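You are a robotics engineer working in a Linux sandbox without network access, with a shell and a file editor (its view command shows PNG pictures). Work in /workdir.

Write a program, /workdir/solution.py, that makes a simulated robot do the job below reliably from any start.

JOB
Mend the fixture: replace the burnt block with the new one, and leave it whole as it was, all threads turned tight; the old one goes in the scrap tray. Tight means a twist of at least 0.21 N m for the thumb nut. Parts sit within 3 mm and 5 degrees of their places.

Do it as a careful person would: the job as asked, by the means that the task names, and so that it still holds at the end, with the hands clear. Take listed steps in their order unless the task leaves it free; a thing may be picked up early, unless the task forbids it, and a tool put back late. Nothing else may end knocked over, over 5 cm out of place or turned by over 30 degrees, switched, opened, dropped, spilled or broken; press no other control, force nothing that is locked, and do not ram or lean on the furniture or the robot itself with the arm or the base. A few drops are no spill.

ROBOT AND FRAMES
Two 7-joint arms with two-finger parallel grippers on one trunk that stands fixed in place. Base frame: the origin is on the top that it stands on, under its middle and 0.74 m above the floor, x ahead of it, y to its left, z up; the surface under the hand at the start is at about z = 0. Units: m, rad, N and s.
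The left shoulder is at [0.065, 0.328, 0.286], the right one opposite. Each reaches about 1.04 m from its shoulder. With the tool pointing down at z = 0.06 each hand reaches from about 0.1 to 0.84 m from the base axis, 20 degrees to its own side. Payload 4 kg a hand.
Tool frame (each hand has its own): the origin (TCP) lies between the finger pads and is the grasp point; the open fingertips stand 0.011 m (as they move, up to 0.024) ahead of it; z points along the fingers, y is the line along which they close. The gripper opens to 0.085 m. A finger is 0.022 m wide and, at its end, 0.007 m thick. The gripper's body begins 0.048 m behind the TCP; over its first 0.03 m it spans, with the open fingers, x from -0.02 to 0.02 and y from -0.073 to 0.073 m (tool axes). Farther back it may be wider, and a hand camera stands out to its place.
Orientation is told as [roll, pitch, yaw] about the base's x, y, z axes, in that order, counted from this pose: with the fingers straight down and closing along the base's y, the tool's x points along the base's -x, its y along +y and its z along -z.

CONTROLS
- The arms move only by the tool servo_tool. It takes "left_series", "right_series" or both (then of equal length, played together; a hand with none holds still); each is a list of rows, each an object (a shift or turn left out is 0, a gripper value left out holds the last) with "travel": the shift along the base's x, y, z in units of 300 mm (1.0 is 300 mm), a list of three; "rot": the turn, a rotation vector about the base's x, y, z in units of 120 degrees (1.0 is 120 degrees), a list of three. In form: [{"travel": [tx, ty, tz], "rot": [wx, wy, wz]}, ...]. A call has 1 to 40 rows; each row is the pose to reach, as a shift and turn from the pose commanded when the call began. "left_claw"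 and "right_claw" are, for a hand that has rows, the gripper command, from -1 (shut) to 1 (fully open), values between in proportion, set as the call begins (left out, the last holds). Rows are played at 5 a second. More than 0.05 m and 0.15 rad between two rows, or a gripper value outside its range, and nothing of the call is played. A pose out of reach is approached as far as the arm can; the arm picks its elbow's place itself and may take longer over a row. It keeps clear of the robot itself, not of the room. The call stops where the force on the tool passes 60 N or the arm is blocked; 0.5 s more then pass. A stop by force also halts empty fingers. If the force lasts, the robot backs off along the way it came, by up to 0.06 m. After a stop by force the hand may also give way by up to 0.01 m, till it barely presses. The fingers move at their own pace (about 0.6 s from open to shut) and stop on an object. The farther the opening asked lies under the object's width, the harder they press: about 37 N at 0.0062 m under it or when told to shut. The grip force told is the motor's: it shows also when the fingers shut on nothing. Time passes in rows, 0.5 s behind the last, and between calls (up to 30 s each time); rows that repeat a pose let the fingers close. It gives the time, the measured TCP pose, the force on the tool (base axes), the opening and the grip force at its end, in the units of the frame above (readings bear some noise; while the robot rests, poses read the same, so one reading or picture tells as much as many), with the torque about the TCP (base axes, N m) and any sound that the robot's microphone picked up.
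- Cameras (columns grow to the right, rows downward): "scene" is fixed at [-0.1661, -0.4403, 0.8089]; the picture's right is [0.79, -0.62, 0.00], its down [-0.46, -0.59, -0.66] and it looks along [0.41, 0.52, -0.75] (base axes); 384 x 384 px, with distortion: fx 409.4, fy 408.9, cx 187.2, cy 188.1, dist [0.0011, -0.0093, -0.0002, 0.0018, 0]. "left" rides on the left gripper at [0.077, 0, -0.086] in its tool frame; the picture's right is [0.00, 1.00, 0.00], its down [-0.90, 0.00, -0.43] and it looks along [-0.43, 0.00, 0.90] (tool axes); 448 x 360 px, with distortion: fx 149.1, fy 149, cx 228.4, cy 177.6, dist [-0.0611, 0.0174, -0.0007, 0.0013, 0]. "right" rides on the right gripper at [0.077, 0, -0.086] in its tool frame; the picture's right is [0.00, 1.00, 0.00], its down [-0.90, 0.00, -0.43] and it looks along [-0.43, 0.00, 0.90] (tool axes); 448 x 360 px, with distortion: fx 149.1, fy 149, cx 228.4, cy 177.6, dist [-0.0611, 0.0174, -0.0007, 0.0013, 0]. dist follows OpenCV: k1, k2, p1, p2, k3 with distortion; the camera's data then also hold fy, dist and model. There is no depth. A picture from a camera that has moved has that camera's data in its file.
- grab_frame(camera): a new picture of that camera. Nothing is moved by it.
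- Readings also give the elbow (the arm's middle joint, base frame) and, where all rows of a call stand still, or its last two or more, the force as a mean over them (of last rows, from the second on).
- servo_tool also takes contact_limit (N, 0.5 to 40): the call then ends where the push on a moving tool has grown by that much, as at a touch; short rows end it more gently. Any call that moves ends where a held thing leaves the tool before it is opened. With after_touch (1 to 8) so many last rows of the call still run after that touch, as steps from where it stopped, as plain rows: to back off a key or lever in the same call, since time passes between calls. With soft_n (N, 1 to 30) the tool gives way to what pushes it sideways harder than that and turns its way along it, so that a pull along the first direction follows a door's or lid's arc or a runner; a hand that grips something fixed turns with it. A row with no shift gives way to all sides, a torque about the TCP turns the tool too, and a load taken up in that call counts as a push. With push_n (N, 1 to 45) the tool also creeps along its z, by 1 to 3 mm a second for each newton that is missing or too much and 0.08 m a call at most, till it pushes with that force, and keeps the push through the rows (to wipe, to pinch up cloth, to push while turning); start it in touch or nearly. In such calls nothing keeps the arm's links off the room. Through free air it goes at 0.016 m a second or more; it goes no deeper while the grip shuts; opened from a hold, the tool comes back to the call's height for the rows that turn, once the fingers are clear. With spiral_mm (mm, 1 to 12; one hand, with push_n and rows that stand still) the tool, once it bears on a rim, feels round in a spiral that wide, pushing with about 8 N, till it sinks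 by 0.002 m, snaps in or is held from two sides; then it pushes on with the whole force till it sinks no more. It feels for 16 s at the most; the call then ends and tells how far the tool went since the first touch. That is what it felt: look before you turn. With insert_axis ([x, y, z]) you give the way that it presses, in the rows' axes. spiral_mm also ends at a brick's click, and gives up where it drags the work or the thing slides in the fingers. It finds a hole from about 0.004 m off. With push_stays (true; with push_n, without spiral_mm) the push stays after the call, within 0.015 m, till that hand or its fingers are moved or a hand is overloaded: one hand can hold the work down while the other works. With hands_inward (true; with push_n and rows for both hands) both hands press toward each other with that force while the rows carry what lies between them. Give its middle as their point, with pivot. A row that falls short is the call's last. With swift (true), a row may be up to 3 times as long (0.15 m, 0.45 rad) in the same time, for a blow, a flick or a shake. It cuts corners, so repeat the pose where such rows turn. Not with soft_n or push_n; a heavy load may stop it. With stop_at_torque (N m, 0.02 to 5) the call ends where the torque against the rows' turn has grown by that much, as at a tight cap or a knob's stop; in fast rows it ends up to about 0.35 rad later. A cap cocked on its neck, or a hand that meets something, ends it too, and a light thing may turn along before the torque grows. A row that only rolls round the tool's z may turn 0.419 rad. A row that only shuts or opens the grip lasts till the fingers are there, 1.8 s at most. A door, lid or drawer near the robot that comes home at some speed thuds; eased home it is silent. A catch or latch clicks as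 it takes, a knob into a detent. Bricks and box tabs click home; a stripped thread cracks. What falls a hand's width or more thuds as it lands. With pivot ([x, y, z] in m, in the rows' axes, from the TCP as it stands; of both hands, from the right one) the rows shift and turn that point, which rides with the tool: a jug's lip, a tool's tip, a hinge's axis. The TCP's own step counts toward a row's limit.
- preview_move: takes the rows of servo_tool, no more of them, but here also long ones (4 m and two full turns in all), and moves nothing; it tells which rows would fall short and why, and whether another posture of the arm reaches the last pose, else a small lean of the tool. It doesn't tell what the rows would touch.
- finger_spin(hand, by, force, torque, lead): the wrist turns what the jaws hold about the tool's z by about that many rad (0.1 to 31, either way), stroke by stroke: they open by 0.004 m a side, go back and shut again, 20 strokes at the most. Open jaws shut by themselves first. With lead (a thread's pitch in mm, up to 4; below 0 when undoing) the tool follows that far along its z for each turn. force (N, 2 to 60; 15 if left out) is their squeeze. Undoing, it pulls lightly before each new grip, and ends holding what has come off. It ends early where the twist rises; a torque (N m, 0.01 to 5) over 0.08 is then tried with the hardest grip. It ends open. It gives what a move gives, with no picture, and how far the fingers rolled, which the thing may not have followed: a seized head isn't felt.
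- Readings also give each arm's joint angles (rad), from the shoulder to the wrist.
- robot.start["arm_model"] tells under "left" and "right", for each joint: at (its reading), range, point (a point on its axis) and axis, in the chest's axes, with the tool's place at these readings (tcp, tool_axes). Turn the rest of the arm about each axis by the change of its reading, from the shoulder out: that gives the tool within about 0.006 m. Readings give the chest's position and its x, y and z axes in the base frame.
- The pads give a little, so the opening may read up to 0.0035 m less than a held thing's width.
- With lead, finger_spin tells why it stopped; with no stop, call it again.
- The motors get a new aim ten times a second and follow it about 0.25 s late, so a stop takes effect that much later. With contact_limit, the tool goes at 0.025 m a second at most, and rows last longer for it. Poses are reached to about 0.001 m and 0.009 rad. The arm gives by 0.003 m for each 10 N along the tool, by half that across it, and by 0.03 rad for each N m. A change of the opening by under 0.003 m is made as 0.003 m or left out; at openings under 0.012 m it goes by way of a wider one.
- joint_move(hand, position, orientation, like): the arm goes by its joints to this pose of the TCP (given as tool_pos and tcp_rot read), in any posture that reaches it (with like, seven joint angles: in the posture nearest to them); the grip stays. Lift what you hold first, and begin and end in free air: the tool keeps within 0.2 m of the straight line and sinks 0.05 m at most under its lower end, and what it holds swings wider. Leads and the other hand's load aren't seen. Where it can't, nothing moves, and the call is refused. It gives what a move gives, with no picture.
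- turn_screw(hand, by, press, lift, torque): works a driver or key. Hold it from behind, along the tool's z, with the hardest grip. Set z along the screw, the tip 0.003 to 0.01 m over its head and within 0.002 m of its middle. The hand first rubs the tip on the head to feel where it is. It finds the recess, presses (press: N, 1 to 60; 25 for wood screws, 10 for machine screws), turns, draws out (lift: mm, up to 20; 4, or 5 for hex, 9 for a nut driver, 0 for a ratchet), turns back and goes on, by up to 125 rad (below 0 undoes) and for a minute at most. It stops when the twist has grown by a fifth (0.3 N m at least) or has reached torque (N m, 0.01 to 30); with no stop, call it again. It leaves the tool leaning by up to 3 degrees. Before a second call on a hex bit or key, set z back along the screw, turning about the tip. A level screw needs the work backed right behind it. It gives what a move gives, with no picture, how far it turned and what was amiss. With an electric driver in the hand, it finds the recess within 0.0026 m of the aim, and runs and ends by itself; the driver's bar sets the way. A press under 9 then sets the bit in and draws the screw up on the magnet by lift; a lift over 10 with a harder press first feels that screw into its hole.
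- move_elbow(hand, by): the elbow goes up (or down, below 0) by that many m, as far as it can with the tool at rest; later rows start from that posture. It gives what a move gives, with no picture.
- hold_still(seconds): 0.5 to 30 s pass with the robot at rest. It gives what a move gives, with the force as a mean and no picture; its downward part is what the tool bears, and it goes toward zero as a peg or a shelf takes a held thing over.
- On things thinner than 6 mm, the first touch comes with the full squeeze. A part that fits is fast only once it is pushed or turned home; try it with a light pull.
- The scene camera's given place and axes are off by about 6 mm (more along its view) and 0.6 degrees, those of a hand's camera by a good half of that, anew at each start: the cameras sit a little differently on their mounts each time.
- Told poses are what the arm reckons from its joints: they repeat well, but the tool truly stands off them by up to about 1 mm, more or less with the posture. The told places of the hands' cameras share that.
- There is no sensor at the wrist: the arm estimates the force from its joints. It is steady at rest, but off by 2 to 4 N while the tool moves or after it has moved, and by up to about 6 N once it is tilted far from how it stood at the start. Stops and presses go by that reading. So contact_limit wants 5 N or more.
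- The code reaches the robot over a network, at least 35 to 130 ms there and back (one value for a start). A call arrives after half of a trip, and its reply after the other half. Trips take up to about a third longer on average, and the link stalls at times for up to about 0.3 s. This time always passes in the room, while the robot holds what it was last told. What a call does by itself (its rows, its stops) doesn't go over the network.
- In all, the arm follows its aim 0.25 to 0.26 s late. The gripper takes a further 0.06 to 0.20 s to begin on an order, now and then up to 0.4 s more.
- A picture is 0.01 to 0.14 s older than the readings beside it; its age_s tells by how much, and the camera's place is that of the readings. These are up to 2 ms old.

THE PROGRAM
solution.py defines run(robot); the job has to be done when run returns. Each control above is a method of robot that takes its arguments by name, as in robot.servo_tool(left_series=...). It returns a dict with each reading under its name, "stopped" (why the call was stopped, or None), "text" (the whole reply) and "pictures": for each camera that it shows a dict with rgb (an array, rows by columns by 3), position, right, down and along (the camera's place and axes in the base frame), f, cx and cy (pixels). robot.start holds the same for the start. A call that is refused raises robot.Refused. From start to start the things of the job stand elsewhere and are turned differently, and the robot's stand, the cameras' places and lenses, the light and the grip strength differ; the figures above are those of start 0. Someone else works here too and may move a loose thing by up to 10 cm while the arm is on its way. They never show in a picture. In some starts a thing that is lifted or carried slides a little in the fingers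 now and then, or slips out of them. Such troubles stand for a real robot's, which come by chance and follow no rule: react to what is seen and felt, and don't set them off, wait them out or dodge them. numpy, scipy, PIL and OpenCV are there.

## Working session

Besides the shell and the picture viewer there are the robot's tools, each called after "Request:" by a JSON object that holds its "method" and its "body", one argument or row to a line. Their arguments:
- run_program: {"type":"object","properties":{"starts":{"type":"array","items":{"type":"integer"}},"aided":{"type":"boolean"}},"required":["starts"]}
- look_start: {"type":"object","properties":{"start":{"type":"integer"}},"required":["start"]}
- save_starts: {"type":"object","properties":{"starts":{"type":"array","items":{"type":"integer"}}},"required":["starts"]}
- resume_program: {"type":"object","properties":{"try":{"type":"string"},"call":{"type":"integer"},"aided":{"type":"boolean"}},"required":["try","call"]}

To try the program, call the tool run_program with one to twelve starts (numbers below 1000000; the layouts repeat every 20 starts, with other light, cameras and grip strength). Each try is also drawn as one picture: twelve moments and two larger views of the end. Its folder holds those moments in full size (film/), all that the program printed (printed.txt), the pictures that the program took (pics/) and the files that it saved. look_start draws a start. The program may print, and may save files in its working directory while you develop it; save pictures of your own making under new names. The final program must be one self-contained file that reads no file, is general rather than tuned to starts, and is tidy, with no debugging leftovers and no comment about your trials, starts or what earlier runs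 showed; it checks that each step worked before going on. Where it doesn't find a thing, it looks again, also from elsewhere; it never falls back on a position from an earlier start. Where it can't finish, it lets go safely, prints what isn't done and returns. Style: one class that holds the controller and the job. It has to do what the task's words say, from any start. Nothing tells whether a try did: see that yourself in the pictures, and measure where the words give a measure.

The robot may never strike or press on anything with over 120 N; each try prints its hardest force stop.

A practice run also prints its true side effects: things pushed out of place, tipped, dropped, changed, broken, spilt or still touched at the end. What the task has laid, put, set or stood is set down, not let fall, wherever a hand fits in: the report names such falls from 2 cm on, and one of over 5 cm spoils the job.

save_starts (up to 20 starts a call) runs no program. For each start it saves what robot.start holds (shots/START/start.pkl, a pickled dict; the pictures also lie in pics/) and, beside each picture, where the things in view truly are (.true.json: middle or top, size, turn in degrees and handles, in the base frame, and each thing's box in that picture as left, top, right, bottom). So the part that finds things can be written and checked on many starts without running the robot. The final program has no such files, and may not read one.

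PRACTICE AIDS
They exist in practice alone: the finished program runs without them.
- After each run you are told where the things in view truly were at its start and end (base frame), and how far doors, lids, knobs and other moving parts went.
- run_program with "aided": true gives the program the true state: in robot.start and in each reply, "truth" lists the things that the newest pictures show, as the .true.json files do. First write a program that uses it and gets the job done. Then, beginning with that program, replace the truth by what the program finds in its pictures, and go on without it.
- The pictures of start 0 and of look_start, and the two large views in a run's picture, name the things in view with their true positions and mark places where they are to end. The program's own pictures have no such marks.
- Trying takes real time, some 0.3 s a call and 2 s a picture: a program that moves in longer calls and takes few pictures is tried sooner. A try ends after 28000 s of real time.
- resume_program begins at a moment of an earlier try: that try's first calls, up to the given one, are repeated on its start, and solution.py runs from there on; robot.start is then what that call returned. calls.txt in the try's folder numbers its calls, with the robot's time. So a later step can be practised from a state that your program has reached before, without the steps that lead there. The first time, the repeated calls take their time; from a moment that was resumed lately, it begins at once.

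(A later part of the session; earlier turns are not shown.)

```bash
cd /workdir && cat src/mend.py | sed -n 1,620p
```

```text
"""Mends the pin fixture: takes it apart, swaps the burnt block for the new one and builds it up again.

Things are found by fitting models of their edges to the pictures of the working hand's camera.
A frame is a 4 x 4 matrix. A tool pose is [x, y, z, yaw, tilt about x, tilt about y]; its yaw runs on
beyond a full turn, as the wrist does.
"""
from functools import lru_cache
from itertools import product
from types import SimpleNamespace as Record

import cv2
import numpy as np
from scipy.spatial.transform import Rotation


# ---------------------------------------------------------------- geometry

def frame(position=(0, 0, 0), turn=(0, 0, 0)):
    result = np.eye(4)
    result[:3, :3] = cv2.Rodrigues(np.array(turn, float))[0]
    result[:3, 3] = position
    return result


def apply(transform, points):
    return np.asarray(points, float) @ transform[:3, :3].T + transform[:3, 3]


def tool_frame(pose):
    return frame(pose[:3], (pose[4], pose[5], 0)) @ frame(turn=(0, 0, pose[3])) @ np.diag([-1.0, 1, -1, 1])


def heading(vector):
    return np.arctan2(vector[1], vector[0])


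def direction(angle):
    return np.array([np.cos(angle), np.sin(angle)])


def wrap(angle, period=2 * np.pi):
    return (angle + period / 2) % period - period / 2


def tilt_of(axis):
    """The turn about x and y that takes the vertical into this axis."""
    return np.arctan2(np.hypot(*axis[:2]), axis[2]) * direction(heading(axis) + np.pi / 2)


def at_height(pose, z):
    return np.r_[pose[:2], z, pose[3:]]


def ramp(value, low, high):
    return np.clip((value - low) / (high - low), 0, 1)


def prism(outline, bottom, top, is_round=False, drawn=True):
    """A convex upright solid; one without height is a mark on a face."""
    sides = np.roll(outline, -1, 0) - outline
    normals = np.c_[sides[:, 1], -sides[:, 0]] / np.linalg.norm(sides, axis=1)[:, None]
    walls = np.c_[normals, np.zeros(len(outline)), (normals * outline).sum(1)]
    return Record(outline=outline, bottom=bottom, top=top, is_round=is_round, drawn=drawn,
                  planes=np.r_[walls, [[0, 0, 1, top], [0, 0, -1, -bottom]]],
                  corners=np.array([(x, y, z) for z in (bottom, top) for x, y in outline]))


def box(length, width, bottom, top, x=0.0, y=0.0, drawn=True):
    outline = np.array([[1, 1], [-1, 1], [-1, -1], [1, -1]]) * [length / 2, width / 2] + [x, y]
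    return prism(outline, bottom, top, False, drawn)


def disc(diameter, bottom, top, x=0.0, y=0.0, drawn=True):
    outline = direction(np.arange(16) * np.pi / 8).T * diameter * 0.506 + [x, y]
    return prism(outline, bottom, top, True, drawn)


def shifted(solids, by):
    return [prism(s.outline + by[:2], s.bottom + by[2], s.top + by[2], s.is_round, s.drawn) for s in solids]


def hidden(solids, points, eye, margin):
    """Tells which of the points the solids, grown by the margin, hide from the eye."""
    result = np.zeros(len(points), bool)
    for solid in solids:
        if solid.top > solid.bottom:
            room = solid.planes[:, 3] + margin - points @ solid.planes[:, :3].T
            rate = (eye - points) @ solid.planes[:, :3].T
            rate[np.abs(rate) < 1e-12] = 1e-12
            enters = np.where(rate < 0, room / rate, 0).max(1)
            leaves = np.where(rate > 0, room / rate, 1).min(1)
            result |= enters < leaves
    return result


def edge_points(solids, eye, with_sides):
    """Points along the solids' top rims, or along all their edges, with the edges' directions."""
    starts, ends = [], []
    for solid in (s for s in solids if s.drawn):
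        low, high = np.split(solid.corners, 2)
        starts.append(high)
        ends.append(np.roll(high, -1, 0))
        if with_sides and solid.top > solid.bottom + 0.003:
            facing = solid.planes[:-2, :3] @ eye > solid.planes[:-2, 3]
            upright = (facing != np.roll(facing, 1)) | (not solid.is_round)
            starts += [low, low[upright]]
            ends += [np.roll(low, -1, 0), high[upright]]
    starts, spans = np.concatenate(starts), np.concatenate(ends) - np.concatenate(starts)
    lengths = np.linalg.norm(spans, axis=1)
    counts = np.ceil(lengths / 0.004).astype(int)
    edge = np.repeat(np.arange(len(counts)), counts)
    along = np.concatenate([(np.arange(count) + 0.5) / count for count in counts])
    return starts[edge] + spans[edge] * along[:, None], spans[edge] / lengths[edge, None]


def fingertip(gap):
    """How far the fingertips stand ahead of the TCP at this opening."""
    return np.sqrt(0.0572 ** 2 - (gap / 2 - 0.005) ** 2) - 0.0332


def gripper_hulls(gap):
    """Corners of convex pieces that enclose fingers, links and palm, in the tool frame."""
    pad, tip = gap / 2, fingertip(gap)
    pieces = [
        [(0.011, pad, tip), (0.011, pad + 0.008, tip), (0.011, pad + 0.016, tip - 0.012),
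         (0.0135, pad + 0.022, tip - 0.036), (0.011, pad, tip - 0.038)],
        [(0.0195, pad + 0.002, tip - 0.04), (0.0195, pad + 0.014, tip - 0.038), (0.0195, 0.02, -0.09),
         (0.0195, 0.007, -0.08)],
        [(0.0135, pad + 0.01, tip - 0.04), (0.0135, pad + 0.027, tip - 0.036),
         (0.0135, 0.045 + 0.65 * pad, -0.072), (0.0135, 0.03, -0.085)],
        [(0.02, 0, -0.05), (0.02, 0.022, -0.05), (0.0375, 0.04, -0.088), (0.0375, 0, -0.088)]]
    return [np.array([(front * x, side * y, z) for x, y, z in piece for front in (-1, 1)])
            for piece in pieces for side in (-1, 1)]


@lru_cache
def hand_points(gap):
    """Points that fill the gripper, its camera and the wrist, in the tool frame."""
    hulls = gripper_hulls(gap) + [box(0.05, 0.05, -0.12, -0.075, 0.08).corners,
                                  box(0.09, 0.09, -0.36, -0.11).corners]
    return np.concatenate([(share * hull[:, None] + (1 - share) * hull).reshape(-1, 3)
                           for hull in hulls for share in (0.25, 0.5)])


# ---------------------------------------------------------------- what the job is made of

SIDES = {'left': 1, 'right': -1}
SHOULDER = np.array([0.065, 0.328, 0.286])
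WRIST_BEHIND_TCP = 0.31
WRIST_SWING = 0.75 * np.pi
TRAVEL_HEIGHT, OVERVIEW_HEIGHT, CLEAR_HEIGHT = 0.145, 0.32, 0.39
PRESS = 0.003
GOOD_FIT = 0.55
AT_REST = np.array([0.005, 0.005, 0.0002, 0.002, 0.002, 0.1])

STUDS = (-0.06, 0.06)
STUD_TIP, THREAD_START, STUD_LEDGE = 0.0885, 0.0835, 0.076
STROKE_RISE = 0.00125 * WRIST_SWING / np.pi
TIGHTENING_TORQUE = 0.5
BASE_SIZE = np.array([0.1946, 0.103])
BASE = ([box(*BASE_SIZE, 0, 0.012)]
        + [disc(0.023, 0.012, 0.028, x, drawn=False) for x in STUDS]
        + [disc(0.008, 0.028, STUD_TIP, x, drawn=False) for x in STUDS]
        + [box(0.004, 0.025, 0.012, 0.017, x, drawn=False) for x in (-0.028, 0.028)])

UPRIGHT, ON_SIDE, ON_END, OVERTURNED = (0, 0, 0), (np.pi / 2, 0, 0), (0, np.pi / 2, 0), (np.pi, 0, 0)

# A kind's frame lies in the middle of its underside, x along its length. The fingertips stay `clear` above
# that underside, `rests` are the ways it can lie, and `catches` the heights at which it can snag going on.
NUT = Record(size=(0.03, 0.03, 0.015), is_round=True, colour='brass', clear=0.0024,
             rests=(UPRIGHT, ON_END), catches=(STUD_TIP,),
             solids=[disc(0.03, 0, 0.015), disc(0.0085, 0.015, 0.015)])
SLEEVE = Record(size=(0.02, 0.02, 0.03), is_round=True, colour='pale', clear=0.006,
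                rests=(UPRIGHT, ON_END), catches=(STUD_TIP, STUD_LEDGE),
                solids=[disc(0.02, 0, 0.03), disc(0.008, 0.03, 0.03)])
BAR = Record(size=(0.152, 0.026, 0.022), is_round=False, colour='pale', clear=0.009,
             rests=(UPRIGHT, ON_SIDE, OVERTURNED), catches=(STUD_TIP - 0.012, STUD_LEDGE - 0.012),
             solids=[box(0.152, 0.026, 0.012, 0.022), box(0.05, 0.024, 0, 0.012, drawn=False)]
             + [disc(0.009, 0.022, 0.022, x) for x in STUDS])
PLATE = Record(size=(0.152, 0.056, 0.008), is_round=False, colour='grey', clear=0.0018,
               rests=(UPRIGHT,), catches=(STUD_TIP, STUD_LEDGE),
               solids=[box(0.152, 0.056, 0, 0.008), box(0.025, 0.011, 0.008, 0.008)]
               + [disc(0.009, 0.008, 0.008, x) for x in STUDS]
               + [box(0.074, 0.004, 0.008, 0.01, 0, y) for y in (-0.026, 0.026)])
BLOCK = Record(size=(0.048, 0.03, 0.016), is_round=False, colour='brass', clear=0.005,
               rests=(UPRIGHT, ON_SIDE, ON_END), catches=(0.017,),
               solids=[box(0.048, 0.03, 0, 0.016), box(0.022, 0.009, 0.016, 0.025, drawn=False)])
BURNT_BLOCK = Record(**{**vars(BLOCK), 'colour': 'brown'})
TRAY = Record(size=(0.13, 0.1, 0.028), is_round=False, colour='red', rests=(UPRIGHT,),
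              solids=[box(0.13, 0.1, 0, 0.004, drawn=False), box(0.13, 0.1, 0.028, 0.028)]
              + [box(0.003, 0.1, 0, 0.028, x, drawn=False) for x in (-0.0635, 0.0635)]
              + [box(0.13, 0.003, 0, 0.028, 0, y, drawn=False) for y in (-0.0485, 0.0485)])

# Maps of the table top have x in their columns and y in their rows.
CELL, MAP_CORNER = 0.0025, np.array([-0.1, -0.6])
MAP = np.stack(np.meshgrid(np.arange(320), np.arange(480)), -1) * CELL + MAP_CORNER


def cells(points):
    """The index of the map's cells under these points."""
    index = np.round((np.asarray(points)[..., :2] - MAP_CORNER) / CELL).astype(int)
    return np.clip(index[..., 1], 0, MAP.shape[0] - 1), np.clip(index[..., 0], 0, MAP.shape[1] - 1)


def brush(size):
    return cv2.getStructuringElement(cv2.MORPH_ELLIPSE, (size, size))


def distance_from(mask):
    return cv2.distanceTransform((mask == 0).astype(np.uint8), cv2.DIST_L2, 5) * CELL


def middle(kind, pose):
    return apply(pose, (0, 0, kind.size[2] / 2))


def span(kind, pose):
    """The heights of a thing's lowest and highest points."""
    heights = apply(pose, np.concatenate([solid.corners for solid in kind.solids]))[:, 2]
    return heights.min(), heights.max()


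def laid(kind, turned, place, floor):
    """The frame of a thing that is turned this way and rests on the floor with its middle over the place."""
    return frame((*(place[:2] - middle(kind, turned)[:2]), floor - span(kind, turned)[0])) @ turned


def is_upright(kind, pose):
    return (abs(pose[2, 2]) if kind.is_round else pose[2, 2]) > 0.9


# ---------------------------------------------------------------- pictures

def project(view, points, camera=None):
    camera = view.camera if camera is None else camera
    local = (points - camera[:3, 3]) @ camera[:3, :3]
    depth = np.maximum(local[..., 2], 1e-3)
    x, y = local[..., 0] / depth, local[..., 1] / depth
    fx, fy, cx, cy, k1, k2, p1, p2, k3 = view.lens
    r = np.minimum(x * x + y * y, 6)
    return np.clip(np.stack([fx * (x * k + 2 * p1 * x * y + p2 * (r + 2 * x * x)) + cx,
                             fy * (y * k + p1 * (r + 2 * y * y) + 2 * p2 * x * y) + cy], -1), -5000, 5000)


def sample(image, pixels):
    flat = pixels.reshape(-1, 2).astype(np.float32)
    padded = np.pad(flat, ((0, 1024 - len(flat) % 1024), (0, 0))).reshape(-1, 1024, 2)
    values = cv2.remap(image, padded, None, cv2.INTER_LINEAR).reshape(-1, *image.shape[2:])
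    return values[:len(flat)].reshape(pixels.shape[:-1] + image.shape[2:])


def from_above(view, image, z):
    """The map that the picture gives of the level plane at this height."""
    return sample(image, project(view, np.dstack([MAP, np.full(MAP.shape[:2], z)])))


def silhouette(view, hulls):
    mask = np.zeros(view.image.shape[:2], np.float32)
    for hull in hulls:
        cv2.fillConvexPoly(mask, cv2.convexHull(np.round(project(view, hull)).astype(np.int32)), 1.0)
    return mask


def hulls_of(things):
    return [apply(pose, s.corners) for solids, pose in things for s in solids if s.top > s.bottom]


def place_camera(view, camera):
    """Sets where the view was taken from, and masks the gripper in it."""
    view.camera = camera
    gripper = [] if view.tool is None else [apply(view.tool, hull) for hull in gripper_hulls(view.gap)]
    view.open = cv2.erode(1 - silhouette(view, gripper), np.ones((3, 3), np.uint8), borderValue=0)


def camera_frame(picture):
    axes = Rotation.from_matrix(np.array([picture['right'], picture['down'], picture['along']]).T)
    return frame(picture['position'], axes.as_rotvec())


def make_view(picture, tool, gap):
    """A picture with its camera, and with a map for each colour that matters."""
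    lens = (picture['f'], picture.get('fy', picture['f']), picture['cx'] - 0.5, picture['cy'] - 0.5,
            *picture.get('dist', [0] * 5))
    view = Record(told=camera_frame(picture), tool=tool, gap=gap, lens=lens,
                  image=cv2.GaussianBlur(picture['rgb'].astype(np.float32), (0, 0), 0.6))
    place_camera(view, view.told)
    balanced = view.image
    if tool is not None:
        gripper = view.image[cv2.erode(1 - view.open, brush(15)) > 0]
        cast = gripper[np.ptp(gripper, axis=1) < 8 + 0.3 * gripper.mean(1)].mean(0)
        balanced = view.image * cast.mean() / cast
    log = np.log(balanced + 8)
    red, blue = log[..., 0] - log[..., 1], log[..., 2] - log[..., 1]
    grey = ramp(np.abs(blue - red), 0.2, 0.1) * ramp(np.abs(red), 0.28, 0.16)
    warm = ramp(red, -0.08, 0.05) * ramp(red, 0.7, 0.5)
    glare = ramp(view.image[..., :2].min(-1), 225, 245)
    view.colours = {'mat': ramp(red + blue, -0.15, -0.35) * ramp(red, -0.15, -0.3) * ramp(blue, -0.45, -0.3),
                    'red': ramp(red, 0.35, 0.55) * ramp(blue, -0.45, -0.3),
                    'brass': np.maximum(warm * ramp(red - blue, 0.25, 0.5) * ramp(blue, -0.12, -0.28), glare),
                    'brown': warm * ramp(red - blue, 0.08, 0.2),
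                    'grey': grey,
                    'pale': grey * ramp(balanced[..., 0], 60, 90)}
    return view


def visible_edges(view, solids, pose, others, with_sides):
    """The model's edge points that the view can show, with their pixels and the edges' normals there."""
    eye = apply(np.linalg.inv(pose), view.camera[:3, 3])
    points, directions = edge_points(solids, eye, with_sides)
    seen = ~hidden(solids, points, eye, -0.0003)
    for other, other_pose in others:
        into = np.linalg.inv(other_pose) @ pose
        seen &= ~hidden(other, apply(into, points), apply(into, eye), 0.0005)
    pixels = project(view, apply(pose, points))
    along = project(view, apply(pose, points + directions * 1e-4)) - pixels
    size = np.linalg.norm(along, axis=1)
    seen &= (sample(view.open, pixels) > 0.99) & (size > 0.01)
    return points[seen], pixels[seen], along[seen, ::-1] * [1, -1] / size[seen, None]


def edge_strength(view, pixels, normals):
    along = normals[..., ::-1] * [1, -1]
    step = sum(sample(view.image, pixels + along * k + normals * 0.75)
               - sample(view.image, pixels + along * k - normals * 0.75) for k in (-1, 0, 1))
    return np.linalg.norm(step, axis=-1) / 3


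def best_shift(view, pixels, normals, reach):
    shifts = np.array(list(product(np.arange(-reach, reach + 1.0), repeat=2)))
    strength = edge_strength(view, pixels + shifts[:, None], normals[None])
    return shifts[(strength / (strength + 20)).mean(1).argmax()]


def match_edges(view, pixels, normals, reach):
    """For each pixel, the nearest strong edge along its normal and how far that edge can be trusted."""
    steps = np.arange(-reach - 0.5, reach + 0.51, 0.5)
    strength = edge_strength(view, pixels[:, None] + steps[:, None] * normals[:, None], normals[:, None])
    before, here, after = strength[:, :-2], strength[:, 1:-1], strength[:, 2:]
    merit = ((here >= before) & (here > after)) * here / (here + 20) * np.exp(-0.5 * (steps[1:-1] / reach) ** 2)
    best = np.arange(len(pixels)), merit.argmax(1)
    curve = np.minimum(before[best] + after[best] - 2 * here[best], -1e-6)
    offsets = (steps[1:-1][best[1]] + 0.25 * (before[best] - after[best]) / curve) * (merit[best] > 0)
    return pixels + offsets[:, None] * normals, ramp(here[best], 5, 20) * (merit[best] > 0)


def fit_edges(views, solids, pose_of, spread, search, others=(), with_sides=False, camera_of=None):
    """Finds the parameters, each expected within its spread of 0, that lay the model's edges on the views'.

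    Returns them with the share of the edges that the views bear out.
    """
    def errors(values):
        pose = pose_of(values)
        return np.concatenate([
            ((project(view, apply(pose, points), camera_of and camera_of(values, view)) - found) * normals).sum(1)
            for view, points, found, normals, _ in matches])

    x, spread = np.zeros(len(spread)), np.array(spread, float)
    for reach in (3, 3, 2, 1.5, 1.5) if search > 4 else (3, 2, 1.5):
        matches = []
        for view in views:
            if camera_of:
                place_camera(view, camera_of(x, view))
            points, pixels, normals = visible_edges(view, solids, pose_of(x), others, with_sides)
            if len(points) >= 10:
                found, trust = match_edges(view, pixels + best_shift(view, pixels, normals, search), normals, reach)
                matches.append((view, points, found, normals, trust))
        if not matches:
            return x, 0.0
        trust = np.concatenate([match[-1] for match in matches])
        for step in range(1, 7):
            error = errors(x)
            slopes = np.stack([(errors(x + nudge / 100) - error) * 100 for nudge in np.diag(spread)], 1)
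            weights = trust / (1 + (error / max(0.5, (reach + search) / step)) ** 2)
            x = x - spread * np.linalg.solve(slopes.T @ (slopes * weights[:, None]) + np.eye(len(x)),
                                             slopes.T @ (weights * error) + x / spread)
        search = 0
    return x, float(np.mean(trust * np.exp(-0.5 * (errors(x) / 0.8) ** 2)))


# ---------------------------------------------------------------- the controller and the job

class Mender:
    """Does the job with one arm, the one across from the fixture; the other waits at the side."""

    def __init__(self, robot):
        self.robot, self.reading = robot, robot.start
        self.aims, self.brackets = {}, {}
        for hand in SIDES:
            self.hand = hand
            self.aim = self.measured()
            self.brackets[hand] = np.linalg.inv(tool_frame(self.aim)) @ camera_frame(robot.start['pictures'][hand])
        self.camera_error = np.eye(4)
        self.fixture = None
        self.held = None
        self.mat_seen = np.zeros(MAP.shape[:2], bool)
        self.taken_spots = []

        def part(name, kind, x=0.0, z=0.0):
            return Record(name=name, kind=kind, seat=np.array([x, 0, z]), pose=None, grip=None, width=None,
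                          bedded=False)

        self.nuts = [part('thumb nut', NUT, x, 0.076) for x in STUDS]
        self.bar = part('bridge bar', BAR, z=0.054)
        self.sleeves = [part('sleeve', SLEEVE, x, 0.036) for x in STUDS]
        self.plate = part('nest plate', PLATE, z=0.028)
        self.burnt = part('burnt block', BURNT_BLOCK, z=0.012)
        self.new = part('new block', BLOCK, z=0.012)
        self.tray = part('scrap tray', TRAY)
        self.stack = [self.burnt, self.plate, *self.sleeves, self.bar, *self.nuts]

    # ------------------------------------------------------------ the job

    def run(self):
        steps = [('find the fixture', self.find_fixture), ('find the new block and the tray', self.survey_table)]
        steps += [(f'take off a {p.name}', self.take_off, p) for p in self.stack[:0:-1]]
        steps += [('put the burnt block in the tray', self.scrap)]
        steps += [(f'fit a {p.name}', self.put_on, p) for p in [self.new, *self.stack[1:]]]
        steps += [('check the finished job', self.inspect)]
        for number, (_, action, *parts) in enumerate(steps):
            try:
                action(*parts)
            except (RuntimeError, self.robot.Refused) as trouble:
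                print(f'Stopped: {trouble}. Not done:', '; '.join(step[0] for step in steps[number:]))
                break
        self.withdraw()

    def take_off(self, part):
        self.bring(part, self.lay_aside, self.is_aside)

    def scrap(self):
        self.bring(self.burnt, self.lay_in_tray, self.is_in_tray)

    def put_on(self, part):
        for _ in range(3):
            self.bring(part, self.mount, self.is_mounted)
            if part.kind is not NUT or self.screw_on(part):
                return
            part.bedded = False
        raise RuntimeError('a thumb nut will not go tight')

    def bring(self, part, deliver, has_arrived):
        """Picks the part up and delivers it, from wherever it is, till it is seen to have arrived."""
        for _ in range(10):
            self.find(part)
            if has_arrived(part):
                return
            if self.pick(part):
                deliver(part)
        raise RuntimeError(f'the {part.name} could not be brought to its place')

    def inspect(self):
        for part in (self.bar, *self.nuts):
            self.find(part)
            if not self.is_seated(part):
                raise RuntimeError(f'the {part.name} is not in its place')
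        self.scrap()

    def withdraw(self):
        try:
            if self.held:
                self.lay_aside(self.held)
        except (RuntimeError, self.robot.Refused):
            self.lower(self.aim[2] - span(self.held.kind, self.held_pose())[0])
            self.release(self.held)
        self.move(at_height(self.aim, max(self.aim[2], OVERVIEW_HEIGHT)))

    # ------------------------------------------------------------ where parts belong

    def seat_of(self, part, z=None):
        return self.fixture @ frame(part.seat if z is None else (*part.seat[:2], z))

    def offset(self, part):
        """Where the part is from its seat, in the fixture's axes."""
        return apply(np.linalg.inv(self.seat_of(part)), part.pose[:3, 3])

    def is_lined_up(self, part):
        turn = wrap(heading(part.pose[:, 0]) - heading(self.fixture[:, 0]), np.pi)
        return (np.hypot(*self.offset(part)[:2]) < 0.003 and part.pose[2, 2] > 0.997
                and (part.kind.is_round or abs(turn) < 0.08))

    def is_seated(self, part):
        return self.is_lined_up(part) and abs(self.offset(part)[2]) < 0.003

    def is_mounted(self, part):
        """Tells whether the part was felt to go all the way down, and is seen to have stayed there."""
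        return part.bedded and self.is_lined_up(part) and self.offset(part)[2] < (0.01 if part.kind is NUT else 0.003)

    def is_aside(self, part):
        place = apply(np.linalg.inv(self.fixture), middle(part.kind, part.pose))
        return (np.abs(place[:2]) > BASE_SIZE / 2 + 0.005).any() and span(part.kind, part.pose)[0] < 0.008

    def is_in_tray(self, part):
        place = apply(np.linalg.inv(self.tray.pose), middle(part.kind, part.pose))
        return (np.abs(place[:2]) < [0.052, 0.037]).all() and span(part.kind, part.pose)[0] < 0.009

    # ------------------------------------------------------------ handling parts

    def pick(self, part):
        """Grips the part and lifts it; tells whether it is in the hand."""
        if part.kind is NUT and self.is_lined_up(part) and part.pose[2, 3] < THREAD_START + 0.002:
            self.unscrew(part)
        elif not self.grasp(part):
            return False
        start = self.aim
        if self.move(at_height(start, max(start[2] + 0.01, TRAVEL_HEIGHT)), step=0.01, guard=20):
            return self.still_holding()
        if self.still_holding():
            self.set_down(part, start)
        return False

    def grasp(self, part):
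        pose, width = self.choose(self.grasps(part), f'grip the {part.name}', part)
        if not self.travel(pose, width + 0.014):
            return False
        if not self.is_lined_up(part):
            low, high = span(part.kind, part.pose)
            self.move(at_height(pose, pose[2] + max(0.03, high - low + 0.01)))
            planned = part.pose
            if not self.confirm(part, self.look()):
                return False
            pose[:2] += (middle(part.kind, part.pose) - middle(part.kind, planned))[:2]
            if np.linalg.norm(pose[:2] - self.aim[:2]) > 0.012:
                return False
            self.move(at_height(pose, self.aim[2]))
        if not self.lower(pose[2], step=0.006):
            return False
        if not self.close_on(width):
            self.open_to(width + 0.014)
            return False
        self.take_hold(part, width)
        return True

    def grasps(self, part):
        """Ways to grip the part. One that lies over is best taken with a lean, so that it can be stood up."""
        kind, centre = part.kind, middle(part.kind, part.pose)
        upright = is_upright(kind, part.pose)
        if upright and kind.is_round:
            closings = [(self.yaw_at(centre) + k * np.pi / 8, 1) for k in range(8)]
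        else:
            closings = [(heading(part.pose[:, axis]) + np.pi / 2, axis) for axis in range(3)
                        if abs(part.pose[2, axis]) < 0.6 and kind.size[axis] < 0.06]
        floor = span(kind, part.pose)[0] + (kind.clear if upright else 0.003)
        if self.is_seated(part):
            centre, floor = middle(kind, self.seat_of(part)), part.seat[2] + kind.clear
            closings = closings if kind.is_round else [(heading(self.fixture[:, 0]), 1)]
        for (yaw, axis), half_turn, lean in product(closings, (0, np.pi), (0, -0.25, 0.25, -0.55, 0.55, 1.02)):
            if upright:
                cost = (axis != 1) + (lean != 0) + abs(lean)
            else:
                cost = 0.5 * abs(lean) + 2 * (axis == 2 or lean not in (-0.55, 1.02))
            yaw, width = yaw + half_turn, kind.size[axis]
            pose = np.r_[0, 0, 0, yaw, lean * direction(yaw + np.pi / 2)]
            pads = np.r_[centre[:2], floor + 0.008 * np.cos(lean) + 0.011 * abs(np.sin(lean))]
            pose[:3] = pads - tool_frame(pose)[:3, 2] * (fingertip(width) - 0.008)
            yield cost, pose, width

    def take_hold(self, part, width):
        """Notes how the part lies in the fingers, which have just centred it."""
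        grip = np.linalg.inv(tool_frame(np.r_[self.measured()[:3], self.aim[3:]])) @ part.pose
        if not (part.kind.is_round and is_upright(part.kind, part.pose)):
            across = grip[:3, np.abs(grip[1, :3]).argmax()]
            grip = frame(turn=np.cross(across * np.sign(across[1]), (0, 1, 0))) @ grip
        grip[1, 3] -= middle(part.kind, grip)[1]
        part.grip, part.width, part.bedded, self.held = grip, width, False, part

    def held_pose(self):
        return tool_frame(self.aim) @ self.held.grip

    def still_holding(self):
        """Tells whether the part is still in the fingers; if not, notes where it left them."""
        part = self.held
        if part and self.gap() < part.width - 0.005:
            place = middle(part.kind, self.held_pose())
            part.pose = laid(part.kind, self.held_pose(), place, self.heights([part])[cells(place)])
            self.held = None
        return self.held is not None

    def sits_true(self, part):
        """Looks at the part in the fingers and measures it; tells whether it is still as it was gripped."""
        view = self.look()
        guess = view.tool @ part.grip
        spread = (0.003, 0.0007, 0.0005, 0.005, 0.01, 0.01)
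        pose, score = self.fit_part(part, [view], guess, spread, 2, view.tool)
        moved = (middle(part.kind, pose) - middle(part.kind, guess)) @ view.tool[:3, :3]
        if score < 0.45 or np.linalg.norm(moved) > 0.002:
            return False
        part.grip = frame((0.7 * moved[0], 0, 0)) @ part.grip
        return True

    def carrying_pose(self, part, place, floor, yaw, lean=(0, 0)):
        """The tool pose that rests the held part on the floor, as nearly upright as the hand can turn it."""
        turned = tool_frame(np.r_[0, 0, 0, yaw, 0, 0]) @ part.grip
        ups = [sign * turned[:3, axis] for axis, sign in product((2, 1, 0), (1, -1))]
        if not part.kind.is_round:
            ups.append(ups.pop(1))
        up = next(axis for axis in ups if axis[2] > 0.45)
        pose = np.r_[0, 0, 0, yaw, lean - tilt_of(up)]
        turned = tool_frame(pose) @ part.grip
        pose[:3] = (laid(part.kind, turned, place, floor) - turned)[:3, 3]
        return pose

    def yaw_for(self, part, along):
        """The tool's yaw at which the held part's length points this way."""
        return along - heading((tool_frame(np.zeros(6)) @ part.grip)[:, 0])

    def lay_aside(self, part):
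        """Sets the held part down on a free spot of the mat."""
        for attempt in range(5):
            options = ((cost, self.carrying_pose(part, spot, 0, yaw), part.width)
                       for cost, spot, yaws in self.free_spots(part) for yaw in yaws)
            pose, _ = self.choose(options, f'lay the {part.name} aside')
            if not self.travel(pose):
                if not self.still_holding():
                    return
            elif attempt == 4 or self.spot_is_free(part, tool_frame(pose) @ part.grip):
                return self.set_down(part, pose)
        raise RuntimeError(f'the {part.name} could not be carried aside')

    def lay_in_tray(self, part):
```

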